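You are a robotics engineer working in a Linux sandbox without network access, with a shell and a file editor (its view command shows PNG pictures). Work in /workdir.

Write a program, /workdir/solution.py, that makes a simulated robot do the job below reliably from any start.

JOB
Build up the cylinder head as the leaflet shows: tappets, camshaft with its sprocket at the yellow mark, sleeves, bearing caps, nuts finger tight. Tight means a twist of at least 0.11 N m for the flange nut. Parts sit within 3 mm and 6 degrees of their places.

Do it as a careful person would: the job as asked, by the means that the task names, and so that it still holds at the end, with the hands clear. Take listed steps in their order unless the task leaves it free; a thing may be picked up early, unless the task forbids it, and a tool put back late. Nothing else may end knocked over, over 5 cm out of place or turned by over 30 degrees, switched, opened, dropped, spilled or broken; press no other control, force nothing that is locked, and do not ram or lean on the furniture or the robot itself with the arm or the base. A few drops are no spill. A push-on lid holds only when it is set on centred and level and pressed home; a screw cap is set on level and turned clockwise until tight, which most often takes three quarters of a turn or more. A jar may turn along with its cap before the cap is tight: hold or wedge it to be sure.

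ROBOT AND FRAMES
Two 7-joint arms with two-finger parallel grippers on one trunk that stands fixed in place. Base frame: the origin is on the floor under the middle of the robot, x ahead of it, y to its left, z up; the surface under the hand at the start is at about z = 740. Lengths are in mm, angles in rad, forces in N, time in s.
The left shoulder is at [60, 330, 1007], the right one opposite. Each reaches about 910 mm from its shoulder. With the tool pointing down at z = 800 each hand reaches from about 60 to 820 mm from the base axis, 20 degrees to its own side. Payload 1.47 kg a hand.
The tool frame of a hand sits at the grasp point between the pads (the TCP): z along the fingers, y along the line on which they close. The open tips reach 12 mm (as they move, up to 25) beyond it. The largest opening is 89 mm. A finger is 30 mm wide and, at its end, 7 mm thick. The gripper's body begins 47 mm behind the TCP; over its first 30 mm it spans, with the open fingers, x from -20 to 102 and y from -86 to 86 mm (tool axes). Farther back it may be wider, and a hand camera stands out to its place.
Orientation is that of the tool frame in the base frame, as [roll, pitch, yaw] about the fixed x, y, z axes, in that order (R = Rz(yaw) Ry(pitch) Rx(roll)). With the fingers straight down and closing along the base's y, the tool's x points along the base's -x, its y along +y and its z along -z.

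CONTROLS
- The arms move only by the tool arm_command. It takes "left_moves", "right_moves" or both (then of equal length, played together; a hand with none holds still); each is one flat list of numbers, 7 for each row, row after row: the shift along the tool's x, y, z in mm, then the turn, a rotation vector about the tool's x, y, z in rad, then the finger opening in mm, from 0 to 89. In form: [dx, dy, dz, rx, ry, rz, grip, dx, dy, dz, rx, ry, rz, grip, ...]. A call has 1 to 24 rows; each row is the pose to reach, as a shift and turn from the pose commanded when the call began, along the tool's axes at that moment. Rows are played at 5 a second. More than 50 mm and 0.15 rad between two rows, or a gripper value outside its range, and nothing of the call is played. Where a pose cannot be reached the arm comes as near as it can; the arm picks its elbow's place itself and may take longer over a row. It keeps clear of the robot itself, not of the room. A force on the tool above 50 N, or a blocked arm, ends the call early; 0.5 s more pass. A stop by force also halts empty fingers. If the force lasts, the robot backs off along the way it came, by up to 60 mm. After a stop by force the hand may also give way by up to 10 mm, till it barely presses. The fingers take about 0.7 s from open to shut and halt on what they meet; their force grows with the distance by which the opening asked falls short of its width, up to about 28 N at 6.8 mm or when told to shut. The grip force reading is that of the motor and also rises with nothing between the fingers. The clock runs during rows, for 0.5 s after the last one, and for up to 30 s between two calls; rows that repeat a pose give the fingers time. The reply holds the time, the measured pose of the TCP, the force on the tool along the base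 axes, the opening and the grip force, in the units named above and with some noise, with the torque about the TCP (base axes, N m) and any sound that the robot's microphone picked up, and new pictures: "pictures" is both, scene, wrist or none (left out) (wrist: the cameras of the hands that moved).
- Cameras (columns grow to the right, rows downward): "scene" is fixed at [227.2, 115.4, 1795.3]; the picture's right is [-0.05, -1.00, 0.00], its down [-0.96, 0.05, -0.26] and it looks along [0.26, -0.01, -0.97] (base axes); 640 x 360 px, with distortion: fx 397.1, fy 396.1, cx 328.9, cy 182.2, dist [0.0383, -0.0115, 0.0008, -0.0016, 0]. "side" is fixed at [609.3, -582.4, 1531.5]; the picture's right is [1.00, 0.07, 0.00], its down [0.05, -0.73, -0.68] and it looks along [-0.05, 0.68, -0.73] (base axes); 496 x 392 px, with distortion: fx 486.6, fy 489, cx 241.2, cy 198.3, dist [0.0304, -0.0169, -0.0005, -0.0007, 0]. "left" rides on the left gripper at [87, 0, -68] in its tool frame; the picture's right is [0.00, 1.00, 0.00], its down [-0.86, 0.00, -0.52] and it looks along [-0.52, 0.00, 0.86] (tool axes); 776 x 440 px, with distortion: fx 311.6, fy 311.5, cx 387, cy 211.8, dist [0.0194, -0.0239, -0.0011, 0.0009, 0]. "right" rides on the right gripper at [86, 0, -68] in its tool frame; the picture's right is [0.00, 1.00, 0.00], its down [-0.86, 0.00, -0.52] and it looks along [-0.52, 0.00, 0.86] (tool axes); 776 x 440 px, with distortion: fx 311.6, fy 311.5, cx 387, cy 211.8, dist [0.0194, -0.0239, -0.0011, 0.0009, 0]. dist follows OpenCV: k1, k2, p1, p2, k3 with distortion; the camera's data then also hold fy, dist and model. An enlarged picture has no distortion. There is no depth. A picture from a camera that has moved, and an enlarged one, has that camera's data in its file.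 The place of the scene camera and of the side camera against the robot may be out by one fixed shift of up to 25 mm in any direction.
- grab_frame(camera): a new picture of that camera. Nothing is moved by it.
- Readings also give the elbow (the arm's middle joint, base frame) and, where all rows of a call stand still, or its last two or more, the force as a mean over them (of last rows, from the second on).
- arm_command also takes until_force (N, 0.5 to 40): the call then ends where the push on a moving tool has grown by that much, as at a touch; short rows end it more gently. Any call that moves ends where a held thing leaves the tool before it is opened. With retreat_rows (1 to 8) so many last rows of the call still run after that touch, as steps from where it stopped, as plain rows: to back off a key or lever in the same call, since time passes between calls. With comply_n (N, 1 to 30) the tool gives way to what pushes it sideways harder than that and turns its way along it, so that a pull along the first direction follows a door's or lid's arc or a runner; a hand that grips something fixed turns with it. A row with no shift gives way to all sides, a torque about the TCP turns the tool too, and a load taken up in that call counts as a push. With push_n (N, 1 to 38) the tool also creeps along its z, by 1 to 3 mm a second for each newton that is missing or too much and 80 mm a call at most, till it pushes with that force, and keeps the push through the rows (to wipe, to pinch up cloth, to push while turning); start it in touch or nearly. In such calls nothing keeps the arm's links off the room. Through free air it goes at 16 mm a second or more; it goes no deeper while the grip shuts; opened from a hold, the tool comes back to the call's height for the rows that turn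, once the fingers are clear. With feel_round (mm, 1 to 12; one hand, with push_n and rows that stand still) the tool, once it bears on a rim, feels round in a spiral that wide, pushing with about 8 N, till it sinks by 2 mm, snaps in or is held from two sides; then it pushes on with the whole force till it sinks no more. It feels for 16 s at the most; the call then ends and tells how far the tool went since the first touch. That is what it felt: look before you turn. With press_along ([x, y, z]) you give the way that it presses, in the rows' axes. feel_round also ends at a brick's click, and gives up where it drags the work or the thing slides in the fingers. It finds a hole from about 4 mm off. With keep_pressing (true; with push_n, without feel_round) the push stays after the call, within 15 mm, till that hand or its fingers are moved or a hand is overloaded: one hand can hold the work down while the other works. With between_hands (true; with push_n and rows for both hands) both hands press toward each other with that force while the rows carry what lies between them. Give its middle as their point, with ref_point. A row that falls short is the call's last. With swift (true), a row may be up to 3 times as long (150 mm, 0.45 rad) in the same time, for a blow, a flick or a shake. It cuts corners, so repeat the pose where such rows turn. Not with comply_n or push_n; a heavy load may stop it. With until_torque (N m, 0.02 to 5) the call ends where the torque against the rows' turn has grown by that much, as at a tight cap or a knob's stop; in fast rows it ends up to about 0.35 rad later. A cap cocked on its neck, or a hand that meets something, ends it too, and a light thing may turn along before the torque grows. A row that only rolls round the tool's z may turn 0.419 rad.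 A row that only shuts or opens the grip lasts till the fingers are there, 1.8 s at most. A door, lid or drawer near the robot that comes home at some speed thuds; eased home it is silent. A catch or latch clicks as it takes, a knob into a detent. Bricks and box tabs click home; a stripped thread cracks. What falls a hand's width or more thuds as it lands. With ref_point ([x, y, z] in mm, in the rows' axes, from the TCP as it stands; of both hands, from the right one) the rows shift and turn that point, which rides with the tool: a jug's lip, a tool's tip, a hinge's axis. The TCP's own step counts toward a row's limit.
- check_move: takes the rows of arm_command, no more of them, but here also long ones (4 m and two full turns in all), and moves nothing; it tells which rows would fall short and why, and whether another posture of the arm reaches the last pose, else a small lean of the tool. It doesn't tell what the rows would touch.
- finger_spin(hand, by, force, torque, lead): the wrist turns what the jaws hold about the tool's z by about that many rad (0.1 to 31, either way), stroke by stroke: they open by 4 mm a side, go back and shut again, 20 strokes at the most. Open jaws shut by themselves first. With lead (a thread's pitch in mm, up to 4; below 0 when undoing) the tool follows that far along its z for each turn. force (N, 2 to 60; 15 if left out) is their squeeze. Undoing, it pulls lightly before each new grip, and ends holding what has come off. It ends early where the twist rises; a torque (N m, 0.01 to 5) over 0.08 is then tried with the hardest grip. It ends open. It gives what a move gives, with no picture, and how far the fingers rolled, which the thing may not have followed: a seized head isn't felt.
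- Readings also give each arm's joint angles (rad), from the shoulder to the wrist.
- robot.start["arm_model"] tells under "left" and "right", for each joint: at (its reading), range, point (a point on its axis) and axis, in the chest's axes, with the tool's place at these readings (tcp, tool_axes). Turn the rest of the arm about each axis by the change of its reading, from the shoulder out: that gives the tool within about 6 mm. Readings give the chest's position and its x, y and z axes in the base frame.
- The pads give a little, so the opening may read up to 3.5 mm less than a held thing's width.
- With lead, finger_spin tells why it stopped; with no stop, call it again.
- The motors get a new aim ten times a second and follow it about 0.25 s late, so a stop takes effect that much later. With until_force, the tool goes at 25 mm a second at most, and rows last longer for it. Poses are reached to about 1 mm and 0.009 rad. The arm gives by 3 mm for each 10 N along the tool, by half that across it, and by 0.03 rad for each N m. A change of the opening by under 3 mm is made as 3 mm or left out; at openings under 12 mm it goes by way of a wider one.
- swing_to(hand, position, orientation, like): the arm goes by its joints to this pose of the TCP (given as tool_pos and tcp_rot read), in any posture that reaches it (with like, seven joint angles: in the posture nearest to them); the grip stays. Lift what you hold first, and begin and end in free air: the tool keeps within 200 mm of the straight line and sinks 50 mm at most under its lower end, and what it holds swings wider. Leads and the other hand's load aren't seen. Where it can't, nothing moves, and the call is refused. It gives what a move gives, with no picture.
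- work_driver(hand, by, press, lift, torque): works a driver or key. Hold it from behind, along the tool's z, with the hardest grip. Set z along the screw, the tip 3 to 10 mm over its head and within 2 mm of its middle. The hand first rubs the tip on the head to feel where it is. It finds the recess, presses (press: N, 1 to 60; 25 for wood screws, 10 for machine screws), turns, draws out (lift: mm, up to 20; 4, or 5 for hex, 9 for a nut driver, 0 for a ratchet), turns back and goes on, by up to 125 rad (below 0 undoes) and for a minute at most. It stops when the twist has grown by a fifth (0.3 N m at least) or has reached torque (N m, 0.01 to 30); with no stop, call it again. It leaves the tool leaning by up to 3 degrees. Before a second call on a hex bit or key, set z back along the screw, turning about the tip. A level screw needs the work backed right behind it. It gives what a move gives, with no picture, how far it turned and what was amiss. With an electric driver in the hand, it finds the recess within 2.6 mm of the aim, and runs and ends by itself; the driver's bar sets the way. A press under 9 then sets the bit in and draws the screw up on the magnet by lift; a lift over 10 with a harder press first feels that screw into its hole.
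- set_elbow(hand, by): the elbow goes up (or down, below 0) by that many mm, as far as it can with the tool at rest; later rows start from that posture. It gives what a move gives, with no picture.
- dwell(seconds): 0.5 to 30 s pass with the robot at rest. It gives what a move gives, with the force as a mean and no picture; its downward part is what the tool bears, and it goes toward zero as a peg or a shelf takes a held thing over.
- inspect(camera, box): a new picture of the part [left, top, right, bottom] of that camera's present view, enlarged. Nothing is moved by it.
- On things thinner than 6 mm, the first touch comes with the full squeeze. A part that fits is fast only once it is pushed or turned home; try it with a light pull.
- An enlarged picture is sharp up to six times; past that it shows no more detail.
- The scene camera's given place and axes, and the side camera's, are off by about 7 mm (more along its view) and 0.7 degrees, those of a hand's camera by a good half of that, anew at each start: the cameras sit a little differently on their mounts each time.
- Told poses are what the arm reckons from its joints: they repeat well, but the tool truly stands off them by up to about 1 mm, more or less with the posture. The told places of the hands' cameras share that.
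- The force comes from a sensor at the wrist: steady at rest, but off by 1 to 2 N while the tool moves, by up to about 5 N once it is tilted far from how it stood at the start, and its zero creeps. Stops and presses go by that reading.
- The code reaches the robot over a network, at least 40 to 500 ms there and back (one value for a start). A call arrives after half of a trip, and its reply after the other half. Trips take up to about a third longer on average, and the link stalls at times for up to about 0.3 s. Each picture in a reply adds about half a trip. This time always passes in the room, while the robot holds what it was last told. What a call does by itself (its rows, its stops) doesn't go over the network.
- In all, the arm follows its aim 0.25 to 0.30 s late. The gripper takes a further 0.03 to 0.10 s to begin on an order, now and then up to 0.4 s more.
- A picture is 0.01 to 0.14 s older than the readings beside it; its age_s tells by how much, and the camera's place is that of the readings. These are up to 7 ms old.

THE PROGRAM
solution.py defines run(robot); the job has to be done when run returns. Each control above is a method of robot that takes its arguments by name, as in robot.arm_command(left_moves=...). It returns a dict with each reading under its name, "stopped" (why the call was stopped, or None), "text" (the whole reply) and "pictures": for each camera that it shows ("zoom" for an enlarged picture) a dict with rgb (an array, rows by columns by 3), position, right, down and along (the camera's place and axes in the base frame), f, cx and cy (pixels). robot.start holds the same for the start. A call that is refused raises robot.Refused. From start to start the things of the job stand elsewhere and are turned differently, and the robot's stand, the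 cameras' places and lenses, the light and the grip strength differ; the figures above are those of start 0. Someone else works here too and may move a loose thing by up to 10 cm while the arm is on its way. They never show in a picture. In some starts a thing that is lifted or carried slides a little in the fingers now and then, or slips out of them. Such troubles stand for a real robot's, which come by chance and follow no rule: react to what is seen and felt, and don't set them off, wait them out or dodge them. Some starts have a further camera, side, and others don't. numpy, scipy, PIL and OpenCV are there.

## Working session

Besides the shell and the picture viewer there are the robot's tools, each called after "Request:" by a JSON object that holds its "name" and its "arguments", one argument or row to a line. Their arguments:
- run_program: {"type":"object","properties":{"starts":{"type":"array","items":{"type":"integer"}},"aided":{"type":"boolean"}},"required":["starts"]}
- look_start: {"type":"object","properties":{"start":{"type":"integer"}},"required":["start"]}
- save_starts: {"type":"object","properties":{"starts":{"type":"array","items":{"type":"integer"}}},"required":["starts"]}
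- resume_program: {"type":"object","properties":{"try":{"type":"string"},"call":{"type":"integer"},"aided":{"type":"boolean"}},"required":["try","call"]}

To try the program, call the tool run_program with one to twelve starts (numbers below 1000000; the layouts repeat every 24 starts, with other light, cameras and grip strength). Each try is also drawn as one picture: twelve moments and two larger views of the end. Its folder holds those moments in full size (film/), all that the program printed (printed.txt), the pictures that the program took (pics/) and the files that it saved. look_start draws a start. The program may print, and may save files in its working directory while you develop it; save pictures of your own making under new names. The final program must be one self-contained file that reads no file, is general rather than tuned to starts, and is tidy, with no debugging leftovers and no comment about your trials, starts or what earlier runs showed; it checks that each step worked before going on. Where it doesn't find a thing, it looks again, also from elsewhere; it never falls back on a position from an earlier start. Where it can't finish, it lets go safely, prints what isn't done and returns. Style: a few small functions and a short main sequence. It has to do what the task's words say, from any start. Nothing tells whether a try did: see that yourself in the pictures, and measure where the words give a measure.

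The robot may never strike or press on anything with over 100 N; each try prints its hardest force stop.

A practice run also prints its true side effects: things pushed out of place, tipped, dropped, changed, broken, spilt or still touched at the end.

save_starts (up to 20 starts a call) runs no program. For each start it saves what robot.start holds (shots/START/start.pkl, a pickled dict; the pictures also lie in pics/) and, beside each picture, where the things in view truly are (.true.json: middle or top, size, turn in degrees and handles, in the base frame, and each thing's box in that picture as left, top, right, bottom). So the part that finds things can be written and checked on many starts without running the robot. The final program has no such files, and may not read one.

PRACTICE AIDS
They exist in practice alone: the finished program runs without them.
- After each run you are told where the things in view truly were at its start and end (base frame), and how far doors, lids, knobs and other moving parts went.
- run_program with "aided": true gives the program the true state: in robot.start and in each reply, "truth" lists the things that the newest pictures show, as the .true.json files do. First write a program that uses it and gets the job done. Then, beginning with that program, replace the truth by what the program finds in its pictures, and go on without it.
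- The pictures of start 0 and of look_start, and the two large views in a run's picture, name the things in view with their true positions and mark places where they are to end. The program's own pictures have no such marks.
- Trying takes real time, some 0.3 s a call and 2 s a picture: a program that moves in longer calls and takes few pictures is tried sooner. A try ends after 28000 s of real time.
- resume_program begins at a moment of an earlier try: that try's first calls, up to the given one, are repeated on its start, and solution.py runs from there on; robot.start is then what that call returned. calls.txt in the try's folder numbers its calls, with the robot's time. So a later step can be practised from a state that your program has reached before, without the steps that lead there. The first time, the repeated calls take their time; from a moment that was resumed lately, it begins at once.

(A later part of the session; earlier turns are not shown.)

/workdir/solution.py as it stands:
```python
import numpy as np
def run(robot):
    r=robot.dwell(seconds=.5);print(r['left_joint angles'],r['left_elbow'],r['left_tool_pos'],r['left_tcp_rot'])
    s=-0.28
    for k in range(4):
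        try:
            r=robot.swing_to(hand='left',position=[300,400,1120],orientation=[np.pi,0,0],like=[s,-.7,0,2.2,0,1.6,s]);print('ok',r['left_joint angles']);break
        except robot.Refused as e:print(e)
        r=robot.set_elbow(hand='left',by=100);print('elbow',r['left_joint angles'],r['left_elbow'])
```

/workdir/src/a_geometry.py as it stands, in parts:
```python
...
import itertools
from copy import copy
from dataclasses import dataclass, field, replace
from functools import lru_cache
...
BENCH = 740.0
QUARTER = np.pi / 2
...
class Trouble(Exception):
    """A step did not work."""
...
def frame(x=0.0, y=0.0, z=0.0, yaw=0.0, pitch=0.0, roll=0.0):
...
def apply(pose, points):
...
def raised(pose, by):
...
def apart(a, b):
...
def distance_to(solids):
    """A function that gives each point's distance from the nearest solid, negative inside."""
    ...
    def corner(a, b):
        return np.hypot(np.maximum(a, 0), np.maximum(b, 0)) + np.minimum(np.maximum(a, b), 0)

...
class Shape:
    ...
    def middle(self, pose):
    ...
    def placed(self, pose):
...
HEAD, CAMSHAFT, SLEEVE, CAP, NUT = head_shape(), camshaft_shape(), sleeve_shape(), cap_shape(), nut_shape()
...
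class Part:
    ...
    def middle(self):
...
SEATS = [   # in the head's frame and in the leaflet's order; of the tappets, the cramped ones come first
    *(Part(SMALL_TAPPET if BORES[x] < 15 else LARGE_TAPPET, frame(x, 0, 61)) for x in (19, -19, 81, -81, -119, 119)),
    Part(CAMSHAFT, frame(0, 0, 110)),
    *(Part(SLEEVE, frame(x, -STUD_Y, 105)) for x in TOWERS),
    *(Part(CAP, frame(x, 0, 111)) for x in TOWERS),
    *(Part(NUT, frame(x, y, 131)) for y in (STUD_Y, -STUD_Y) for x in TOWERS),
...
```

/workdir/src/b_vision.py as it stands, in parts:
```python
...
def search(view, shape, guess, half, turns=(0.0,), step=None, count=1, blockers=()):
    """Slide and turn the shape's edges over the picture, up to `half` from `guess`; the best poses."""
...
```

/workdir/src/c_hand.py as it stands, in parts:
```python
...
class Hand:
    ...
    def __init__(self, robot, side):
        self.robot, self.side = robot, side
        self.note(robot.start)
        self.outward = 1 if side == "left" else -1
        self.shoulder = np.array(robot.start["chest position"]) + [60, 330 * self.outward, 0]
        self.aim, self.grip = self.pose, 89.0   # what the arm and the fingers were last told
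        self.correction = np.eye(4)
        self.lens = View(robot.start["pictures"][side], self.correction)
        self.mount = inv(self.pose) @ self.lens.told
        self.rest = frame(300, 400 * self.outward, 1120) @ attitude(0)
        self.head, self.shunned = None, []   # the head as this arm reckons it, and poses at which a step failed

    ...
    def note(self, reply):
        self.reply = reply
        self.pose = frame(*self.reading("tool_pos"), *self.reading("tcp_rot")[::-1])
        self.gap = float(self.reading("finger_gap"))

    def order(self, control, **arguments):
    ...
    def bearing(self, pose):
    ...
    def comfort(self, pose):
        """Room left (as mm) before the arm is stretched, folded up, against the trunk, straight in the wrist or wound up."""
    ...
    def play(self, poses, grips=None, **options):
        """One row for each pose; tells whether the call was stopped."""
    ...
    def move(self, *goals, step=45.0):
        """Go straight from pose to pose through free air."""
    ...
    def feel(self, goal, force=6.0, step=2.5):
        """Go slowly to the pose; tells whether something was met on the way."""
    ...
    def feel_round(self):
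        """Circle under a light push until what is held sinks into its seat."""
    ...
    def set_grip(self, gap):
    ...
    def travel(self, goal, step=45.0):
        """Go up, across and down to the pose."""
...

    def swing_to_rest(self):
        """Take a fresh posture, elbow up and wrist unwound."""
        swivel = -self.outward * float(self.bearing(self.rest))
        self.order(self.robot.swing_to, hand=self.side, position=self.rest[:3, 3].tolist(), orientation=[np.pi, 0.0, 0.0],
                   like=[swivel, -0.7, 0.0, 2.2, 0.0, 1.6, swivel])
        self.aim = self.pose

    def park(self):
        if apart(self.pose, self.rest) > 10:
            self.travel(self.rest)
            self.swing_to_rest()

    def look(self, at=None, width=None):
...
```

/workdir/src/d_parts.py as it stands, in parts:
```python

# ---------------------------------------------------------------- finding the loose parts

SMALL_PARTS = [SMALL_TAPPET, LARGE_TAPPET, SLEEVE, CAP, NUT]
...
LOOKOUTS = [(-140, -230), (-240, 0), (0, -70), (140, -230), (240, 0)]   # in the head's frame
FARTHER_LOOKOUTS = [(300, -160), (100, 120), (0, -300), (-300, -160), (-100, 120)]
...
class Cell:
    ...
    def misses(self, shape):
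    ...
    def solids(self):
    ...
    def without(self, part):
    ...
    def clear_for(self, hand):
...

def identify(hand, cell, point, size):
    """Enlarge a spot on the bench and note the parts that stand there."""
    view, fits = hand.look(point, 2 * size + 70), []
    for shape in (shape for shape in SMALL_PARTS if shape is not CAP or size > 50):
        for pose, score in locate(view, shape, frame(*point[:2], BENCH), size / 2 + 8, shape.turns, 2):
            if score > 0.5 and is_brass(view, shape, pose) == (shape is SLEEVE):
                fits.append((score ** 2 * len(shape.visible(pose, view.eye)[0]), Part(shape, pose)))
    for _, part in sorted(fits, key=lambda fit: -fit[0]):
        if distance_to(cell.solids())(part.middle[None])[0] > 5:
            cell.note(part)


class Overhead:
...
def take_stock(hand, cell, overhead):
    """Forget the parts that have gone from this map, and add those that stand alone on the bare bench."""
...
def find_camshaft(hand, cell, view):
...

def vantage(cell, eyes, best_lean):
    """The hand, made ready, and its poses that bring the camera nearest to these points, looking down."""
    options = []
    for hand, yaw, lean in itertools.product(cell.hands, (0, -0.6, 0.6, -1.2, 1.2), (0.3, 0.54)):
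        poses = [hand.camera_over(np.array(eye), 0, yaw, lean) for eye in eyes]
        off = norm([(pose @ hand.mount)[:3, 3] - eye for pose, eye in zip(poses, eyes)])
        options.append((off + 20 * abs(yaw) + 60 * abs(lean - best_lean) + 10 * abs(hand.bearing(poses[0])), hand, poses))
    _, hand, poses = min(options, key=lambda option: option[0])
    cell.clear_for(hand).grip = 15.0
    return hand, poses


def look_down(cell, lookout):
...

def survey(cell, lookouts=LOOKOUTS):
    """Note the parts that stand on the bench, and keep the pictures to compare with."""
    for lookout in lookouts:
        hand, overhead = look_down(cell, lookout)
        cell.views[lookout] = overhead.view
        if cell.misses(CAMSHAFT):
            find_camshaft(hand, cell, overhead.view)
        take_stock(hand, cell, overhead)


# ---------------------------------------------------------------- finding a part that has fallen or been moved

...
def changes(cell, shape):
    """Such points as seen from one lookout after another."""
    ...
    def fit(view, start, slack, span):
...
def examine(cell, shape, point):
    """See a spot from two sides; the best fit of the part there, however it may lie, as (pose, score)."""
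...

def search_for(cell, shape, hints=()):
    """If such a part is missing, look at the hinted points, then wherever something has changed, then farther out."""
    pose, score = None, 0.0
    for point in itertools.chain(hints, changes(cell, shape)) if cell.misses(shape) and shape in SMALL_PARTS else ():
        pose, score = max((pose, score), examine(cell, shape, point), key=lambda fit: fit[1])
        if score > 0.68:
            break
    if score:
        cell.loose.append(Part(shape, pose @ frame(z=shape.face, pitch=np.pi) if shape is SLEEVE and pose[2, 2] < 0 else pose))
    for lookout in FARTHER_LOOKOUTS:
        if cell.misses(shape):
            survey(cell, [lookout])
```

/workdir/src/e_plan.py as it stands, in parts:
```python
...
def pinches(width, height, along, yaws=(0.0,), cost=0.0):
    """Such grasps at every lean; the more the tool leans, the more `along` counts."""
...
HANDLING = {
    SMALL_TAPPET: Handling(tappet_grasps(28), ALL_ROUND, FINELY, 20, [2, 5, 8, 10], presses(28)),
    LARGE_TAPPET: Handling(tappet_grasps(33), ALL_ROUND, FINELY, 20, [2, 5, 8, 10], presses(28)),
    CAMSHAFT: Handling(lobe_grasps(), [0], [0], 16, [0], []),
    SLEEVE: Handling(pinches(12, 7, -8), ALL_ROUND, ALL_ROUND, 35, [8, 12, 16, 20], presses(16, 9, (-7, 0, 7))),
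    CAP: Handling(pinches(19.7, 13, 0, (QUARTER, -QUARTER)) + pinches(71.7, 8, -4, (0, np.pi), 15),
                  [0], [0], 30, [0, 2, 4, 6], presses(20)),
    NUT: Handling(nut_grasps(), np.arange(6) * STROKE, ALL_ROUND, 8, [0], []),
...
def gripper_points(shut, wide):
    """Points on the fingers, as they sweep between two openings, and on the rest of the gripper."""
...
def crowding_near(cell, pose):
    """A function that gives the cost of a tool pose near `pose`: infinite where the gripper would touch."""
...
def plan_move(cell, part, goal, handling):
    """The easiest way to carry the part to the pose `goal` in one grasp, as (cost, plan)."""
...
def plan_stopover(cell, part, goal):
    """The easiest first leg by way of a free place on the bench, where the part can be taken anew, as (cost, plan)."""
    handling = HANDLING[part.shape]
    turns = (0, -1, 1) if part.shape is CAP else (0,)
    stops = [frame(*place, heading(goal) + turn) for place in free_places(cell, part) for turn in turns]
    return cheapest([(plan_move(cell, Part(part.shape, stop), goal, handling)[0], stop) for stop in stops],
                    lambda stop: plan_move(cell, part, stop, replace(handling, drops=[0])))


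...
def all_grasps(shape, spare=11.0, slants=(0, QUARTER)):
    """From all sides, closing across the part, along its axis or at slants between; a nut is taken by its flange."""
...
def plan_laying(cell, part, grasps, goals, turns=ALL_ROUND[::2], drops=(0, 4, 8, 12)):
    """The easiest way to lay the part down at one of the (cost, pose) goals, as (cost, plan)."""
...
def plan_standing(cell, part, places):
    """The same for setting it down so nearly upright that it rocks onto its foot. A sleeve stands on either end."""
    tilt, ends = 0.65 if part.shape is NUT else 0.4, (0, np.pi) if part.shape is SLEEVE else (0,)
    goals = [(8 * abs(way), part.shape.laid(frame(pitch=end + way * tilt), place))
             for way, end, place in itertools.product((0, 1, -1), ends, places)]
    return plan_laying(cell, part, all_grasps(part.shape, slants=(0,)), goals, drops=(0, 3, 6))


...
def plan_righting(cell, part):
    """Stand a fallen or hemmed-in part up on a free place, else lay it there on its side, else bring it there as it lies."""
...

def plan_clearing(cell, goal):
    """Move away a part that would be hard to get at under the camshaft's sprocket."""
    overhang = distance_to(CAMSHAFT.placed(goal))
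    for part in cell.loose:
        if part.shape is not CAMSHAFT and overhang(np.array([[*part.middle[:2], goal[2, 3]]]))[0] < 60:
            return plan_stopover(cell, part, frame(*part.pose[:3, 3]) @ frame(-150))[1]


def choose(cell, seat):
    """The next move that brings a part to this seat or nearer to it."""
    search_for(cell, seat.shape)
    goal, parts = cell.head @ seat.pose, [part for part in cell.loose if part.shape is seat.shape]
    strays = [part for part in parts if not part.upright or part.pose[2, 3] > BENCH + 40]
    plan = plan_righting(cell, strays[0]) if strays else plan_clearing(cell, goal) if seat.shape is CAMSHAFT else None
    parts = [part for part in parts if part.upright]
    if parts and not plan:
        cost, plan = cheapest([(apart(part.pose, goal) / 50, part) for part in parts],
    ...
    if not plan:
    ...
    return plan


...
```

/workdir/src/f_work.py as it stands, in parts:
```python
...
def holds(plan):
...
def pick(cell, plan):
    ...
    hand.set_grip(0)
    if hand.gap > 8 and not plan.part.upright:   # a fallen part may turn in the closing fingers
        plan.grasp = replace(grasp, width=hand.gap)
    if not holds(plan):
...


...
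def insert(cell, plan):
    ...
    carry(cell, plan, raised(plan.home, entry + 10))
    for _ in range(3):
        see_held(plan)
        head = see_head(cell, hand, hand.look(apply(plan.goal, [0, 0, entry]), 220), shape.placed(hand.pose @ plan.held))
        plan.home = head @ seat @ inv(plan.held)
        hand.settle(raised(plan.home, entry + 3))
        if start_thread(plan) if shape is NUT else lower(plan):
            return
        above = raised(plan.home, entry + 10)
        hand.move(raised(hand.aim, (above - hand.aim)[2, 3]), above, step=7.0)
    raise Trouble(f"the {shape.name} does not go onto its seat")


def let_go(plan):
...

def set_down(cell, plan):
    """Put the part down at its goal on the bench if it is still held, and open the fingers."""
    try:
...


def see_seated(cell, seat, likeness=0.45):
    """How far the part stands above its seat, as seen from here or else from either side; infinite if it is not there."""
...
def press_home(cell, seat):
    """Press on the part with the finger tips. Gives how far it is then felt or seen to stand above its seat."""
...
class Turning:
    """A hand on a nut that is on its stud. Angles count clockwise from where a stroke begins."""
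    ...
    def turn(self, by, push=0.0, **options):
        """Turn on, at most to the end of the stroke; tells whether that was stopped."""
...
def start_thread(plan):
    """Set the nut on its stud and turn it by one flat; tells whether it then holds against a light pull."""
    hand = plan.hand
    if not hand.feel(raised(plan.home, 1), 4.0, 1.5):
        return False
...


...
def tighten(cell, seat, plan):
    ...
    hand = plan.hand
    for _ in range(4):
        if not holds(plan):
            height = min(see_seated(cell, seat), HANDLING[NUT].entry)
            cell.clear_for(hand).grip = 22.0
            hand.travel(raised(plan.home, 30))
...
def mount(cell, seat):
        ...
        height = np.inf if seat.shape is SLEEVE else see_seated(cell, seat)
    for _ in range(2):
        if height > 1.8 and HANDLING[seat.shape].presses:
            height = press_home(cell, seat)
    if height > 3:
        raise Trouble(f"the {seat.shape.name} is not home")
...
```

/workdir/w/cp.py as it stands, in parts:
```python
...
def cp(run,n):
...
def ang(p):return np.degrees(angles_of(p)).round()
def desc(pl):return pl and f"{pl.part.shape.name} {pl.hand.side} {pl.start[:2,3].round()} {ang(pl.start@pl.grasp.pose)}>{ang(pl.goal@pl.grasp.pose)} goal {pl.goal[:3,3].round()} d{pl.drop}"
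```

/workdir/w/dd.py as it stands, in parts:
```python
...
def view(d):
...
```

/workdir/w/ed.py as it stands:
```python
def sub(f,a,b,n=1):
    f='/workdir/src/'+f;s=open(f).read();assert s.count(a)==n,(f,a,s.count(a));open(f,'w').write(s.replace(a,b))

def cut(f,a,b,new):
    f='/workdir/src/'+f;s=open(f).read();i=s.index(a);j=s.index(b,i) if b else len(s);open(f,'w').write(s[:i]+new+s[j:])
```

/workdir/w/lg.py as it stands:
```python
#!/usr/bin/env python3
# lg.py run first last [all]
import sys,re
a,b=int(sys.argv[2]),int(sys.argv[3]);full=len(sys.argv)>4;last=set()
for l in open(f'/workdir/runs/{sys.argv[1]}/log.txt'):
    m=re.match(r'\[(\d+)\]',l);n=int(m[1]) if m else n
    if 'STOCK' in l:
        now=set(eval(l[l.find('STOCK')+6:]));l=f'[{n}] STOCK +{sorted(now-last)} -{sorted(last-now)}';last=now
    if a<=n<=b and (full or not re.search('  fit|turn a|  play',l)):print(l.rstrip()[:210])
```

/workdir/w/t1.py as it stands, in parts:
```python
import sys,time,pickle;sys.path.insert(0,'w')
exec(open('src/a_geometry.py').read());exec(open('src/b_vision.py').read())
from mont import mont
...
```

```bash
cd /workdir && python3 - <<'E'
exec(open('/workdir/w/ed.py').read())
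sub('a_geometry.py','from copy import copy\n','from contextlib import suppress\nfrom copy import copy\n')
cut('c_hand.py','    def swing_to_rest','    def park','''    def swing_to_rest(self):
        """Take a fresh posture, elbow up and wrist unwound; where there is no way to it, try from farther out."""
        swivel = -self.outward * float(self.bearing(self.rest))
        for _ in range(3):
            with suppress(Trouble):
                return self.order(self.robot.swing_to, hand=self.side, position=self.rest[:3, 3].tolist(),
                                  orientation=[np.pi, 0.0, 0.0], like=[swivel, -0.7, 0.0, 2.2, 0.0, 1.6, swivel])
            with suppress(Trouble):
                self.move(frame(80) @ self.aim)
                self.order(self.robot.set_elbow, hand=self.side, by=150.0)

''')
sub('c_hand.py','''        self.reply = reply
        self.pose = frame(''','''        self.reply = reply
        self.aim = self.pose = frame(''')
sub('c_hand.py','''        self.aim, self.grip = self.pose, 89.0   # what the arm and the fingers were last told
''','''        self.grip = 89.0   # `aim` and `grip` are what the arm and the fingers were last told, `pose` and `gap` what they read
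''')
sub('d_parts.py','''def identify(hand, cell, point, size):
    """Enlarge a spot on the bench and note the parts that stand there."""''','''def identify(hand, cell, point, size, likeness=0.5):
    """Enlarge a spot on the bench and note the parts that stand there."""''')
sub('d_parts.py','if score > 0.5 and is_brass','if score > likeness and is_brass')
sub('d_parts.py','''def vantage(''','''def find_by_outline(hand, cell, view, shape):
    """Look closely where the part's outline best suits the picture and nothing is known to stand."""
    room = distance_to(cell.solids() + view.fingers)
    poses = search(view, shape, frame(*view.eye[:2], BENCH), 220, shape.turns, 1.0, 25, view.fingers)
    points = [point for point in map(shape.middle, poses) if room(np.linspace(point, view.eye, 40)[:-6]).min() > 3]
    for point in points[:2]:
        if cell.misses(shape):
            identify(hand, cell, point, 60 if shape is CAP else 30, 0.65)


def vantage(''')
cut('d_parts.py','def survey(','# -------------------------------------------------------------'+'--- finding a part that','''def comb(cell, shape):
    """Go from lookout to lookout for as long as such a part is missing."""
    for lookout in LOOKOUTS + FARTHER_LOOKOUTS:
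        if cell.misses(shape):
            hand, overhead = look_down(cell, lookout)
            if shape is CAMSHAFT:
                find_camshaft(hand, cell, overhead.view)
            else:
                find_by_outline(hand, cell, overhead.view, shape)


def survey(cell):
    """Note the parts that stand on the bench, and keep the pictures to compare with."""
    for lookout in LOOKOUTS:
        hand, overhead = look_down(cell, lookout)
        cell.views[lookout] = overhead.view
        if cell.misses(CAMSHAFT):
            find_camshaft(hand, cell, overhead.view)
        take_stock(hand, cell, overhead)
    for shape in [CAMSHAFT] + SMALL_PARTS:
        comb(cell, shape)


''')
cut('d_parts.py','def search_for(',None,'''def search_for(cell, shape, hints=()):
    """If such a part is missing, look at the hinted points, then wherever something has changed, then all over the bench."""
    pose, score = None, 0.0
    for point in itertools.chain(hints, changes(cell, shape)) if cell.misses(shape) and shape in SMALL_PARTS else ():
        pose, score = max((pose, score), examine(cell, shape, point), key=lambda fit: fit[1])
        if score > 0.68:
            break
    else:
        comb(cell, shape)
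    if score and cell.misses(shape):
        cell.loose.append(Part(shape, pose @ frame(z=shape.face, pitch=np.pi) if shape is SLEEVE and pose[2, 2] < 0 else pose))
''')
sub('e_plan.py','''pinches(19.7, 13, 0, (QUARTER, -QUARTER)) + pinches(71.7, 8, -4, (0, np.pi), 15),
                  [0], [0], 30, [0, 2, 4, 6]''','''pinches(19.7, 14.5, 8, (QUARTER, -QUARTER)) + pinches(71.7, 8, -4, (0, np.pi), 15),
                  [0], [0], 30, [0, 2, 3.5]''')
cut('e_plan.py','def plan_clearing','def choose','''def plan_clearing(cell, goal):
    """Move away a part that would be hard to get at under or behind the camshaft's sprocket."""
    overhang, later = distance_to(CAMSHAFT.placed(goal)), copy(cell)
    later.mounted = SEATS
    for part in (part for part in cell.loose if part.shape is not CAMSHAFT):
        room = overhang(np.array([[*part.middle[:2], goal[2, 3]]]))[0]
        if room < 60 or room < 160 and plan_move(later, part, part.pose, HANDLING[part.shape])[0] > 80:
            plan = plan_stopover(cell, part, cell.head @ frame(y=-200))[1]
            if plan and apart(plan.goal, part.pose) > 60:
                return plan


''')
sub('f_work.py','''def set_down(''','''def take_anew(cell, plan, height):
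    """Grip the part again where it stands this high above its seat."""
    cell.clear_for(plan.hand).grip = plan.grasp.width + 9
    plan.hand.travel(raised(plan.home, height + 25))
    plan.hand.feel(raised(plan.home, height))
    plan.hand.set_grip(0)


def set_down(''')
cut('f_work.py','''    hand = plan.hand
    for _ in range(4):''','        try:\n            tight','''    for _ in range(4):
        if not holds(plan):
            take_anew(cell, plan, min(see_seated(cell, seat), HANDLING[NUT].entry))
''')
cut('f_work.py','''    for _ in range(2):
        if height > 1.8''','    if height > 3:','''    for _ in range(3):
        if 4 < height < 30 and seat.shape is CAP:
            take_anew(cell, plan, height)
            plan.hand.feel_round()
            let_go(plan)
            height = see_seated(cell, seat)
        if height > 1.8 and HANDLING[seat.shape].presses:
            height = press_home(cell, seat)
''')
E
cat w/plan1.py | tail -22; export OMP_NUM_THREADS=1; (timeout 570 python3 w/plan1.py 9 13 22 15 21 12 > /tmp/a.txt & timeout 570 python3 w/plan1.py 20 16 14 0 4 17 > /tmp/b.txt; wait); cat /tmp/a.txt /tmp/b.txt | cut -c1-900
```

```text
if __name__=='__main__':
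  for s in map(int,sys.argv[1:]):
    c=make(s);row=[];t=time.time()
    for seat in SEATS:
        for leg in range(4):
            try:pl=choose(c,seat)
            except Trouble as e:
                row.append(seat.shape.name[:3]+':NONE('+str(e)[-8:]+')');ps=[p for p in c.loose if p.shape is seat.shape]
                if ps:c.loose.remove(ps[0])
                break
            cost=plan_move(c,pl.part,pl.goal if pl.on_bench else c.head@seat.pose,HANDLING[pl.part.shape])[0]
            a,b=[np.degrees(angles_of(x@pl.grasp.pose)) for x in(pl.start,pl.goal)];c.loose.remove(pl.part)
            pl.held=inv(pl.grasp.pose);pl.hand.aim=raised(pl.start@pl.grasp.pose,20);way=plan_way(c,pl,raised(pl.goal,25 if pl.on_bench else HANDLING[seat.shape].entry+10)@pl.grasp.pose)
            W='[%s k%.0f]'%(' '.join('%.0f'%((way[int(k*(len(way)-1))]@pl.held)[2,3]-BENCH) for k in(0,.33,.66,1)),min(map(pl.hand.comfort,way)))
            row.append(f"{'*'*int(pl.on_bench)}{pl.part.shape.name[:2]}:{pl.hand.side[0]}{max(abs(a[:2])):.0f}d{pl.drop}c{cost:.0f}"+W)
            if not pl.on_bench:
                if seat.shape is SLEEVE:
                    g=plan_press(c,seat)[1];row[-1]+='P'+('NONE' if g is None else '%.0f'%np.degrees(angles_of(g.pose)[1]))
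                break
            c.loose.append(Part(pl.part.shape,pl.goal))
        c.mounted.append(seat)
    print(s,' '.join(row),'t%.0f'%(time.time()-t),flush=True)
9 sm:l15d5c15[36 56 96 116 k36] la:l8d5c11[36 56 144 144 k29] sm:r20d10c17[36 40 76 148 k16] la:l0d5c9[36 56 112 148 k35] sm:l0d5c9[36 36 76 96 k46] la:r20d8c13[36 36 76 96 k15] *nu:r8d0c10[36 68 68 68 k59] ca:l15d0c11[62 90 162 166 k47] sl:l0d8c15[36 48 76 148 k50]P-0 sl:l8d12c20[36 36 72 148 k44]P-0 be:l8d2c8[36 132 132 148 k60] be:l15d3.5c15[36 76 148 148 k46] nu:l15d0c14[36 36 148 148 k53] nu:r25d0c20[92 92 144 148 k34] nu:r30d0c38[148 148 152 152 k26] nut:NONE(be taken) t153
13 sm:l20d8c23[36 56 76 120 k25] la:r30d8c31[36 56 76 120 k-23] sm:r20d10c16[36 56 108 148 k35] la:l20d10c17[36 56 76 148 k24] sm:l15d5c14[36 36 76 100 k30] la:r20d8c12[36 36 76 96 k18] *nu:r8d0c13[36 76 76 76 k50] ca:r15d0c22[62 98 162 162 k12] sl:l15d8c18[36 36 76 148 k44]P-8 sl:r25d8c23[36 36 68 148 k15]P-8 be:l15d2c9[36 116 132 148 k37] be:l20d3.5c36[36 124 148 148 k14] nu:l25d0c18[36 36 124 148 k33] nu:r25d0c18[36 132 140 148 k37] nu:l20d0c14[36 36 64 148 k32] nu:r15d0c36[168 168 168 168 k36] t106
22 sm:l30d10c50[36 56 76 144 k-9] la:r35d10c39[36 56 84 120 k-30] sm:r20d10c17[36 56 76 148 k28] la:l25d10c25[36 60 76 148 k11] sm:l25d10c16[36 56 76 100 k8] la:r15d5c14[36 36 76 100 k33] *nu:r20d0c20[36 80 80 80 k35] ca:r20d0c34[62 78 162 162 k17] sl:l20d8c20[36 36 76 148 k37]P-15 sl:r20d8c19[36 36 44 148 k35]P-8 be:l20d2c20[36 76 132 148 k21] *be:l30d0c29[36 36 36 36 k18] be:r15d3.5c15[36 44 148 148 k22] nu:l35d0c26[36 36 120 148 k-25] nu:r30d0c19[116 128 144 148 k41] nu:r30d0c19[36 112 148 148 k16] nu:r15d0c37[168 168 168 168 k22] t82
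15 sm:l15d8c15[36 56 92 148 k37] la:l15d5c17[36 68 144 148 k22] sm:r15d8c16[36 56 96 148 k23] la:l8d5c12[36 60 76 148 k21] sm:l8d5c12[40 40 76 96 k44] la:r20d8c12[36 60 76 96 k48] *nu:r15d0c12[36 64 64 64 k31] *nu:r30d0c23[36 80 80 80 k27] ca:l8d0c11[62 86 162 162 k24] sl:l0d8c16[36 48 76 148 k34]P-0 sl:r20d8c19[36 36 64 148 k40]P-8 be:l8d2c6[36 48 132 148 k42] be:l15d0c41[36 132 148 148 k5] nu:l20d0c14[36 76 148 148 k41] nu:l25d0c17[36 36 116 148 k5] nu:l0d0c13[36 44 68 148 k34] nu:r15d0c38[168 168 168 168 k25] t129
21 sm:l20d8c22[36 52 76 120 k30] la:r30d8c36[36 60 76 120 k-15] sm:r20d10c16[36 48 84 148 k42] la:l15d8c17[36 56 76 148 k23] sm:l15d5c14[36 36 76 100 k25] la:r15d5c13[36 36 76 100 k34] ca:l15d0c28[62 102 162 162 k5] sl:l15d8c17[36 68 76 148 k52]P-8 sl:r20d8c18[36 36 64 148 k31]P-8 be:l30d0c45[36 76 132 148 k10] *be:l20d0c29[36 36 36 36 k34] be:r20d3.5c17[36 36 148 148 k43] nu:l25d0c18[36 36 144 148 k27] nu:r30d0c25[132 144 144 148 k43] nu:r25d0c37[156 156 156 156 k25] nu:r20d0c32[164 164 164 164 k47] t93
20 sm:r0d5c9[36 56 76 116 k45] la:l0d5c7[36 60 76 120 k61] sm:r0d5c9[36 56 76 148 k47] la:l0d5c8[36 56 104 148 k51] sm:r0d5c6[36 36 76 96 k65] la:l8d5c5[36 64 76 96 k59] ca:l0d0c5[62 98 162 162 k54] sl:r0d8c14[36 36 48 148 k50]P-0 sl:r8d12c17[36 68 144 148 k48]P-0 be:r8d2c6[36 48 132 148 k51] be:r8d0c25[40 76 148 148 k50] nu:l0d0c10[36 36 80 148 k65] nu:r0d0c13[36 72 108 148 k58] nu:l15d0c15[52 80 132 148 k43] nu:r12d0c15[72 84 100 148 k71] t192
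16 sm:r8d5c10[40 56 76 116 k45] la:r8d5c14[36 60 92 120 k30] sm:r8d5c7[40 56 76 148 k54] la:l15d8c15[36 56 76 148 k34] sm:l8d5c12[36 44 76 96 k41] la:r0d5c9[36 52 76 96 k44] *nu:r8d0c11[36 76 76 76 k50] *nu:r15d0c15[68 76 76 76 k18] ca:r8d0c8[62 82 158 162 k40] sl:r15d8c16[36 36 76 148 k45]P-0 sl:l25d8c23[36 76 148 148 k45]P-0 be:l15d2c8[36 96 132 148 k43] *be:l0d0c7[36 36 36 36 k32] be:r0d3.5c10[36 44 76 148 k34] nu:r20d0c15[36 36 96 148 k30] nu:r15d0c15[72 112 132 148 k42] nu:l15d0c14[36 36 44 148 k53] nu:r0d0c11[36 36 96 148 k53] t140
14 sm:r0d5c8[36 56 76 116 k50] la:l0d5c8[36 56 76 120 k52] sm:r0d5c8[36 56 88 148 k62] la:l0d5c7[36 56 92 148 k62] sm:r0d5c8[36 40 76 100 k43] la:l15d8c10[36 68 76 96 k49] *nu:r0d0c16[36 76 76 76 k41] ca:l8d0c6[62 86 162 162 k43] sl:r0d8c13[36 36 76 148 k66]P-0 sl:r8d12c16[36 76 148 148 k54]P-0 be:r8d2c5[36 72 132 148 k56] be:l8d3.5c10[36 76 148 148 k54] nu:r0d0c11[36 36 108 148 k53] nu:r0d0c13[132 132 144 148 k72] nu:r12d0c14[36 76 148 148 k68] nu:r15d0c15[44 100 132 148 k64] t194
```

```bash
cd /workdir && python3 - <<'E'
exec(open('/workdir/w/ed.py').read())
sub('e_plan.py','plan_stopover(cell, part, cell.head @ frame(y=-200))[1]','plan_stopover(cell, part, part.pose)[1]')
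E
export OMP_NUM_THREADS=1; uptime; timeout 570 python3 -m cProfile -s cumtime w/plan1.py 9 | head -30 | cut -c1-700
```

```text
 01:13:28 up  4:28,  0 users,  load average: 1.88, 1.74, 1.07
9 sm:l15d5c15[36 56 96 116 k36] la:l8d5c11[36 56 144 144 k29] sm:r20d10c17[36 40 76 148 k16] la:l0d5c9[36 56 112 148 k35] sm:l0d5c9[36 36 76 96 k46] la:r20d8c13[36 36 76 96 k15] *nu:r8d0c10[36 68 68 68 k56] ca:l15d0c11[62 90 162 166 k47] sl:l0d8c15[36 48 76 148 k50]P-0 sl:l8d12c20[36 36 72 148 k44]P-0 be:l8d2c8[36 132 132 148 k60] be:l15d3.5c15[36 76 148 148 k46] nu:l15d0c14[36 36 148 148 k54] nu:r25d0c20[92 92 144 148 k34] nu:r30d0c38[148 148 152 152 k26] nut:NONE(be taken) t155
         54165456 function calls (53836101 primitive calls) in 155.829 seconds

   Ordered by: cumulative time

   ncalls  tottime  percall  cumtime  percall filename:lineno(function)
    540/1    0.038    0.000  155.838  155.838 {built-in method builtins.exec}
        1    0.004    0.004  155.838  155.838 plan1.py:1(<module>)
 55608/63    0.286    0.000  148.315    2.354 <string>:111(cheapest)
      119    0.006    0.000  148.117    1.245 <string>:138(plan_move)
    25690    0.090    0.000  147.014    0.006 <string>:157(carrying)
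     2192    0.146    0.000  117.118    0.053 <string>:152(placing)
803216/546547    0.282    0.000  113.192    0.000 {built-in method builtins.max}
       16    0.000    0.000  108.292    6.768 <string>:243(choose)
   195320   27.925    0.000   97.409    0.000 <string>:141(distance)
   116908    0.710    0.000   96.552    0.001 <string>:94(crowding)
    27571    0.031    0.000   96.033    0.003 <string>:155(<lambda>)
    27571    0.088    0.000   96.002    0.003 <string>:148(letting_go)
    99233    0.106    0.000   95.660    0.001 <string>:149(<lambda>)
   199750    0.351    0.000   95.449    0.000 <string>:149(<genexpr>)
       29    0.001    0.000   77.139    2.660 <string>:252(<lambda>)
   390640   68.139    0.000   68.139    0.000 <string>:145(corner)
   594367    1.460    0.000   33.723    0.000 <string>:103(strain)
    25690    1.336    0.000   29.802    0.001 <string>:143(picking)
   575178    9.447    0.000   27.662    0.000 <string>:57(comfort)
        1    0.000    0.000   23.812   23.812 <string>:223(plan_righting)
       15    0.000    0.000   23.651    1.577 <string>:198(plan_laying)
       56    0.046    0.001   23.650    0.422 <string>:201(<lambda>)
   223534    0.235    0.000   17.507    0.000 <string>:154(<genexpr>)
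        1    0.000    0.000   13.050   13.050 <string>:213(plan_sidelong)
```

```bash
cd /workdir && python3 - <<'E'
exec(open('/workdir/w/ed.py').read())
sub('e_plan.py','[(plan_move(cell, Part(part.shape, stop), goal, handling)[0], stop) for stop in stops]','[(plan_move(cell.without(part), Part(part.shape, stop), goal, handling)[0], stop) for stop in stops]')
sub('a_geometry.py','np.hypot(np.maximum(a, 0), np.maximum(b, 0))','np.sqrt(np.maximum(a, 0) ** 2 + np.maximum(b, 0) ** 2)')
E
sed -i 's/row.append(f"{.\*.\*int(pl.on_bench)}\(.*\)"+W)/row.append(f"{chr(42)*int(pl.on_bench)}\1")/' w/plan1.py
export OMP_NUM_THREADS=1; (timeout 570 python3 w/plan1.py 9 12 0 4 17 1 2 > /tmp/a.txt & timeout 570 python3 w/plan1.py 15 3 5 6 7 8 10 > /tmp/b.txt; wait); cat /tmp/a.txt /tmp/b.txt | cut -c1-400
```

```text
9 sm:l15d5c15 la:l8d5c11 sm:r20d10c17 la:l0d5c9 sm:l0d5c9 la:r20d8c13 *nu:r8d0c10 ca:l15d0c11 sl:l0d8c15P-0 sl:l8d12c20P-0 be:l8d2c8 be:l15d3.5c15 nu:l15d0c14 nu:r25d0c20 nu:r30d0c38 nut:NONE(be taken) t98
12 sm:r15d5c23 la:r30d8c21 sm:r15d8c14 la:l20d10c20 sm:l15d5c14 la:r8d5c10 *nu:r15d0c12 ca:r15d0c13 sl:l15d8c18P-8 sl:l25d8c23P-0 be:r25d3.5c21 be:l25d3.5c34 nu:r30d0c21 nu:r20d0c16 nu:l15d0c14 nu:r8d0c12 t67
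0 sm:l0d5c11 la:l0d5c9 sm:r15d8c12 la:l0d5c9 sm:l0d5c10 la:l15d8c10 ca:l8d0c7 sl:l0d8c14P-0 sl:l8d12c21P-0 be:l0d3.5c6 be:l15d0c45 nu:l15d0c11 nu:l20d0c16 nu:r25d0c17 nu:r15d0c18 t85
4 sm:l15d8c17 la:l15d5c17 sm:r15d8c14 la:l8d5c10 sm:l8d5c10 la:r8d5c10 ca:r8d0c14 sl:r15d8c17P-0 sl:r20d8c19P-0 be:l8d2c9 be:l20d3.5c26 nu:l25d0c18 nu:r20d0c17 nu:r15d0c29 nu:r20d0c34 t82
17 sm:r0d5c8 la:l8d5c9 sm:r0d5c10 la:l0d5c7 sm:l0d5c7 la:r0d5c9 *nu:r15d0c18 ca:r0d0c8 sl:r8d8c14P-0 sl:r8d12c16P-0 be:r8d2c5 *be:l8d0c9 be:r0d3.5c8 nu:r15d0c12 nu:r12d0c15 nu:r15d0c17 nu:r8d0c32 t111
1 sm:r8d5c14 la:l8d5c15 sm:r8d5c10 la:l8d5c8 sm:l0d5c10 la:r0d5c9 *nu:r8d0c12 ca:r8d0c8 sl:l0d8c16P-0 sl:r15d12c18P-0 be:l8d0c25 be:l25d0c33 nu:l15d0c15 nu:r15d0c14 nu:r15d0c18 nu:r20d0c22 t89
15 sm:l15d8c15 la:l15d5c17 sm:r15d8c16 la:l8d5c12 sm:l8d5c12 la:r20d8c12 *nu:r15d0c12 *nu:r30d0c23 ca:l8d0c11 sl:l0d8c16P-0 sl:r20d8c19P-8 be:l8d2c6 be:l15d0c41 nu:l20d0c14 nu:l25d0c17 nu:l0d0c13 nu:r15d0c38 t82
3 sm:r0d5c7 la:l0d5c8 sm:r0d5c8 la:l0d5c8 sm:r15d8c9 la:l15d8c10 *nu:r0d0c12 ca:r0d0c6 sl:r8d8c16P-0 sl:r15d12c19P-0 be:l0d3.5c5 be:l0d3.5c31 nu:r15d0c12 nu:r0d0c10 nu:r0d0c14 nu:r22d0c19 t110
5 sm:r8d5c13 la:r25d8c17 sm:r8d5c10 la:l8d5c13 sm:l8d5c9 la:r0d5c10 *nu:r8d0c10 ca:r8d0c8 sl:r15d8c17P-0 sl:r20d8c20P-0 be:l8d2c7 be:l30d0c47 nu:r25d0c16 nu:r15d0c14 nu:r8d0c15 nu:r8d0c16 t84
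6 sm:r8d5c12 la:r15d5c16 sm:r0d5c10 la:l8d5c10 sm:l8d5c10 la:r0d5c9 *nu:r15d0c14 ca:r8d0c7 sl:r8d8c15P-0 sl:r15d12c19P-0 be:l8d2c6 be:l15d3.5c26 nu:l15d0c14 nu:r15d0c13 nu:l8d0c13 nu:r0d0c12 t97
7 sm:r0d5c7 la:r0d5c11 sm:r0d5c7 la:l8d5c8 sm:l0d5c8 la:r0d5c8 *nu:r0d0c9 ca:r0d0c7 sl:r0d8c15P-0 sl:l15d12c21P-0 be:l8d2c6 be:l25d0c55 nu:r8d0c12 nu:r0d0c12 nu:r0d0c11 nu:r12d0c18 t98
8 sm:r0d5c9 la:r0d5c11 sm:r0d5c8 la:l15d5c12 sm:l8d5c10 la:r0d5c10 ca:r0d0c7 sl:r8d8c14P-0 sl:r15d12c19P-0 be:l20d0c30 be:l35d0c50 nu:r15d0c14 nu:r8d0c11 nu:r0d0c12 nu:r0d0c12 t96
```

```bash
cd /workdir && cat > /tmp/t.py <<'E'
exec(open('/workdir/w/cp.py').read())
c=cp('033_start33',6);q=[p for p in c.loose if p.middle[0]>810][0];later=copy(c);later.mounted=SEATS
for x in c,later:
    r=plan_move(x,q,q.pose,HANDLING[NUT]);print(r[0],desc(r[1]))
r=plan_stopover(c,q,q.pose);print(r[0],desc(r[1]))
here=crowding_near(c.without(q),q.pose);h=c.hands[1]
for g in HANDLING[NUT].grasps[4:]:
    print(ang(g.pose)[1],[(int(ang(q.pose@frame(yaw=t)@g.pose)[2]),int(h.comfort(q.pose@frame(yaw=t)@g.pose)),float(round(here(q.pose@frame(yaw=t)@g.pose,14,24),0))) for t in np.radians([-20,-10,0,10,20,30,40,50,60])])
print(desc(plan_righting(c,q)))
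g=HANDLING[NUT].grasps[5];f,b=[apply(q.pose@g.pose,p) for p in gripper_points(14,24)]
for P in f,b:
    d=distance_to(c.without(q).solids())(P);print(d.min(),apply(inv(c.head),P[d.argmin()]),apply(inv(q.pose@g.pose),P[d.argmin()]))
E
OMP_NUM_THREADS=1 python3 /tmp/t.py
```

```text
inf None
inf None
inf None
-15.0 [(-6, -15, 3.0), (4, -12, 3.0), (14, -11, 7.0), (24, -11, inf), (34, -14, inf), (44, -18, inf), (54, -24, 5.0), (64, -31, 3.0), (74, -39, 3.0)]
-20.0 [(-6, 1, 3.0), (4, 5, inf), (14, 7, 55.0), (24, 6, inf), (34, 3, inf), (44, -1, inf), (54, -9, 6.0), (64, -19, 9.0), (74, -30, 8.0)]
-25.0 [(-6, 18, 12.0), (4, 23, inf), (14, 25, inf), (24, 24, inf), (34, 20, inf), (44, 14, 66.0), (54, 4, 17.0), (64, -7, 21.0), (74, -21, 22.0)]
-30.0 [(-6, 25, inf), (4, 15, inf), (14, 10, inf), (24, 12, inf), (34, 20, inf), (44, 28, 22.0), (54, 17, 27.0), (64, 3, 32.0), (74, -13, 32.0)]
-35.0 [(-6, 6, inf), (4, -7, inf), (14, -13, inf), (24, -11, inf), (34, 0, inf), (44, 15, 23.0), (54, 29, 37.0), (64, 12, 43.0), (74, -7, 43.0)]
-41.0 [(-6, -15, inf), (4, -33, inf), (14, -42, inf), (24, -38, inf), (34, -24, 60.0), (44, -2, 23.0), (54, 22, 39.0), (64, 22, 58.0), (74, 0, 58.0)]
None
13.893916796774937 [157.05  68.05  62.62] [ -8.   -43.   -35.08]
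3.944730096780889 [150.52  49.73  69.03] [-22. -52. -47.]
```

```bash
cd /workdir && python3 - <<'E'
exec(open('/workdir/w/ed.py').read())
sub('e_plan.py','''    return plan_laying(cell, part, all_grasps(part.shape, slants=(0,)), goals, drops=(0, 3, 6))
''','''    grasps = all_grasps(part.shape, slants=(0,)) + (HANDLING[part.shape].grasps if part.upright else [])
    return plan_laying(cell, part, grasps, goals, drops=(0, 3, 6))
''')
sub('f_work.py','''    if hand.gap > 8 and not plan.part.upright:   # a fallen part may turn in the closing fingers
''','''    if hand.gap > 8 and plan.on_bench:   # a part that is only laid aside may turn in the closing fingers
''')
E
cat > /tmp/t.py <<'E'
exec(open('/workdir/w/cp.py').read())
c=cp('033_start33',14);t=time.time();print(desc(choose(c,SEATS[14])),time.time()-t,c.call)
print(cp('033_start37',10).call)
E
OMP_NUM_THREADS=1 python3 /tmp/t.py; ./dbuild.py resume=runs/033_start37/cp10.pkl stop=11
```

```text
nut right [ 818. -105.] [ -0. -30.  54.]>[ -0. -30. -40.] goal [491.  27. 740.] d3 5.456133842468262 657
313
resume at call 313
```

Request:
{"name": "resume_program", "arguments": {
  "try": "033_start37",
  "call": 313
}}

```text
start 37: the program ran to its end; ended at 661 s after 19 calls; force stops 0; side effects: none; picture: runs/035_start37/film.png
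truly, at the start (base frame, mm): small tappet middle [599.0, 181.0, 754.0], turned 154.0 degrees; large tappet middle [486.0, -45.0, 754.0], turned -171.0 degrees; large tappet middle [615.0, -233.0, 754.0], turned -1.0 degrees; small tappet middle [485.0, 169.0, 754.0], turned -99.0 degrees; small tappet middle [543.0, 34.0, 754.0], turned -70.0 degrees; large tappet middle [498.0, -180.0, 754.0], turned -95.0 degrees; camshaft middle [612.0, -8.0, 774.0], turned -93.0 degrees; dowel sleeve middle [635.0, 288.0, 748.0], turned 72.0 degrees; bearing cap middle [729.0, 273.0, 750.0], turned -102.0 degrees; dowel sleeve middle [575.0, 247.0, 748.0], turned 174.0 degrees; bearing cap middle [768.0, 220.0, 750.0], turned -103.0 degrees; flange nut middle [667.0, -224.0, 746.0], turned 170.0 degrees; flange nut middle [739.0, -211.0, 746.0], turned -30.0 degrees; flange nut middle [539.0, -255.0, 746.0], turned 30.0 degrees; flange nut middle [742.0, -263.0, 746.0], turned -6.0 degrees
truly, at the end (base frame, mm): small tappet middle [739.0, -78.0, 815.0], turned -145.0 degrees; large tappet middle [749.0, 83.0, 815.0], turned 78.0 degrees; large tappet middle [745.0, 22.0, 815.0], turned -11.0 degrees; small tappet middle [751.0, 121.0, 815.0], turned 138.0 degrees; small tappet middle [743.0, -16.0, 815.0], turned 180.0 degrees; large tappet middle [737.0, -116.0, 815.0], turned -138.0 degrees; camshaft middle [743.0, -14.0, 850.0], turned -93.0 degrees; dowel sleeve middle [721.0, 54.0, 853.0], turned 130.0 degrees; bearing cap middle [741.0, -48.0, 861.0], turned -93.0 degrees; dowel sleeve middle [715.0, -46.0, 853.0], turned 126.0 degrees; bearing cap middle [747.0, 52.0, 861.0], turned -93.0 degrees; flange nut middle [667.0, -224.0, 746.0], turned 170.0 degrees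; flange nut middle [516.0, -5.0, 746.0], turned 10.0 degrees; flange nut middle [539.0, -255.0, 746.0], turned 30.0 degrees; flange nut middle [742.0, -263.0, 746.0], turned -6.0 degrees; camshaft rest middle [613.0, 8.0, 757.0], turned -93.0 degrees
real 733 s
```

```bash
cd /workdir; python3 w/lg.py 035_start37 300 400 all | grep -v "fit see_seated\|bear_down\|see_loose\|STOCK" | cut -c1-170
```

```text
[313] CHECKPOINT 10 call 313 t 668
[315] PICK bearing cap left at [728.75 273.57] [ -0. -20. -12.] -> [50.  0.] [ -0. -20.  -3.] drop 3.5 comfort 4 21 t 673
[320]   play settle l 2 err [ 0.41  0.12 -1.35] z 798.9 F [ 0.1 -1.1  0. ] T [0.16 0.02 0.07] gap 30.8
[321]   play <genexpr> l 11 err [ 0.01  0.02 -0.95] z 774.3 F [ 0.3 -0.4  0.1] T [0.05 0.05 0.04] gap 30.8
[326]   fit see_held bearing cap d [ 0.34 -0.11 -0.01  0.03 -0.41 -0.07] score 0.81
[326]   fit see_held bearing cap d [ 0.59 -0.09 -0.42  0.03  0.48 -0.11] score 0.89
[326]   fit see_held bearing cap d [-0.01 -0.01 -0.06  0.01  0.26  0.01] score 0.87
[327]   fit see_head head d [-0.18 -0.11 -0.2   0.03  0.01 -0.06] score 0.81
[329]   play <genexpr> l 12 err [-0.3  -0.16  0.52] z 888.8 F [ 1.9 -1.5 -0.6] T [ 0.05 -0.07  0.04] gap 20.0
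[329] home [-0.3  -0.16  4.02] tool axes [ 1.13  0.18 -3.86]
[329] INSERTED joints [ 0.56  0.93  0.    0.99 -0.21  0.92  0.6 ]
[332]   fit see_head head d [-0.09 -0.33 -0.04  0.03  0.01  0.01] score 0.73
[332] SEATED -0.36
[332] CHECKPOINT 11 call 332 t 733
```

```bash
cd /workdir && cat > w/x_cure.py <<'E'

_lower=lower
def lower(plan):
    _lower(replace(plan,drop=8.5));h=plan.hand;h.play([frame(0,1.5,0)@h.aim]*2);return True
_sd=screw_down;ONCE=[1]
def screw_down(plan):
    if ONCE:
        ONCE.pop();t=Turning(plan)
        for _ in range(4):t.turn(STROKE)
        raise Trouble('test')
    return _sd(plan)
E
./dbuild.py resume=runs/033_start37/cp10.pkl stop=12 extra=w/x_cure.py
```

```text
resume at call 313
```

Request:
{"name": "resume_program", "arguments": {
  "try": "033_start37",
  "call": 313
}}

```text
start 37: the program ran to its end; ended at 945 s after 131 calls; force stops 0; side effects: none; picture: runs/036_start37/film.png
truly, at the start (base frame, mm): small tappet middle [599.0, 181.0, 754.0], turned 154.0 degrees; large tappet middle [486.0, -45.0, 754.0], turned -171.0 degrees; large tappet middle [615.0, -233.0, 754.0], turned -1.0 degrees; small tappet middle [485.0, 169.0, 754.0], turned -99.0 degrees; small tappet middle [543.0, 34.0, 754.0], turned -70.0 degrees; large tappet middle [498.0, -180.0, 754.0], turned -95.0 degrees; camshaft middle [612.0, -8.0, 774.0], turned -93.0 degrees; dowel sleeve middle [635.0, 288.0, 748.0], turned 72.0 degrees; bearing cap middle [729.0, 273.0, 750.0], turned -102.0 degrees; dowel sleeve middle [575.0, 247.0, 748.0], turned 174.0 degrees; bearing cap middle [768.0, 220.0, 750.0], turned -103.0 degrees; flange nut middle [667.0, -224.0, 746.0], turned 170.0 degrees; flange nut middle [739.0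, -211.0, 746.0], turned -30.0 degrees; flange nut middle [539.0, -255.0, 746.0], turned 30.0 degrees; flange nut middle [742.0, -263.0, 746.0], turned -6.0 degrees
truly, at the end (base frame, mm): small tappet middle [739.0, -78.0, 815.0], turned -145.0 degrees; large tappet middle [749.0, 83.0, 815.0], turned 78.0 degrees; large tappet middle [745.0, 22.0, 815.0], turned -11.0 degrees; small tappet middle [751.0, 121.0, 815.0], turned 138.0 degrees; small tappet middle [743.0, -16.0, 815.0], turned 180.0 degrees; large tappet middle [737.0, -116.0, 815.0], turned -138.0 degrees; camshaft middle [743.0, -14.0, 849.0], turned -93.0 degrees; dowel sleeve middle [721.0, 54.0, 853.0], turned 130.0 degrees; bearing cap middle [741.0, -47.0, 861.0], turned -93.0 degrees; dowel sleeve middle [715.0, -46.0, 853.0], turned 126.0 degrees; bearing cap middle [747.0, 52.0, 860.0], turned -93.0 degrees; flange nut middle [667.0, -224.0, 746.0], turned 170.0 degrees; flange nut middle [773.0, 51.0, 877.0], turned -32.0 degrees; flange nut middle [539.0, -255.0, 746.0], turned 30.0 degrees; flange nut middle [742.0, -263.0, 746.0], turned -6.0 degrees; camshaft rest middle [613.0, 8.0, 757.0], turned -93.0 degrees
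real 531 s
```

```bash
cd /workdir; python3 w/lg.py 036_start37 327 500 all | grep -v "  fit \|bear_down\|see_loose\|STOCK\|turn a" | cut -c1-190
```

```text
[329]   play <genexpr> l 10 err [ 0.16  0.3  -0.38] z 893.9 F [ 0.2 -1.2 -0.5] T [0.14 0.04 0.07] gap 20.0
[329] home [0.16 0.3  8.12] tool axes [ 3.03 -0.34 -7.54]
[330]   play lower l 2 err [ 0.16 -1.   -0.68] z 893.6 F [ 1.7 -3.3 -0.8] T [ 0.08 -0.01  0.  ] gap 20.0
[330] INSERTED joints [ 0.56  0.92 -0.    0.99 -0.22  0.92  0.61]
[333] SEATED 6.88
[335]   play <genexpr> l 11 err [ 0.16  0.2  -0.25] z 892.4 F [-0.3 -0.9  0. ] T [ 0.12 -0.04  0.07] gap 29.5
[337]   play feel_round l 2 err [-0.34  0.   -5.85] z 886.8 F [-0.4 -1.   0.6] T [0.11 0.02 0.06] gap 20.0 stopped in row 2 (left hand): it sank and bears again, or is held from two
[340] SEATED -0.06
[340] CHECKPOINT 11 call 340 t 101
[342] PICK nut left at [515.53  -4.43] [ -0. -26.  41.] -> [-50.  26.] [ -0. -25.   7.] drop 0 comfort 43 33 t 110
[347]   play <genexpr> l 10 err [-0.04  0.75 -0.84] z 772.5 F [-0.3 -0.9  0.2] T [ 0.12 -0.03  0.05] gap 23.6
[355]   play settle l 2 err [-0.51 -0.33  0.62] z 914.9 F [ 0.1 -1.  -0.3] T [0.14 0.   0.08] gap 12.8
[356]   play <genexpr> l 7 err [-0.31  0.37  7.12] z 911.4 F [ 0.2 -0.6  0.7] T [ 0.11 -0.01  0.08] gap 12.8 stopped in row 6 (left hand): the force on the tool changed by as much as w
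[358]   play start_thread l 2 err [-0.23  0.31  0.71] z 911.4 F [-2.7  1.7  2.1] T [0.11 0.05 0.04] gap 12.8
[359]   play start_thread l 3 err [-0.13  0.21 -3.79] z 911.4 F [-1.6  1.2 -5.3] T [0.12 0.04 0.05] gap 12.8
[359] pull 7.4 [-0.13  0.21  0.71]
[360]   play start_thread l 2 err [-0.13  0.21  0.71] z 911.4 F [-3.1  1.9 -1. ] T [0.19 0.14 0.04] gap 12.8
[360] INSERTED joints [-0.24  1.19  1.2   1.04 -0.95  1.02 -0.27]
[371] SEATED 7.88
[373]   play <genexpr> l 10 err [ 0.29 -0.23 -0.06] z 911.1 F [-0.2 -0.6 -0.3] T [ 0.08 -0.03  0.05] gap 20.3
[441] TIGHT? 34 [0.21 0.26 0.31 0.31 0.3 ] free 0.037349273817674944 12.8 14.0
[444] SEATED 0.78
[444] CHECKPOINT 12 call 444 t 531
```

```bash
cd /workdir; ./dbuild.py && cp -r src bak/src_037
```

```text
(no output)
```

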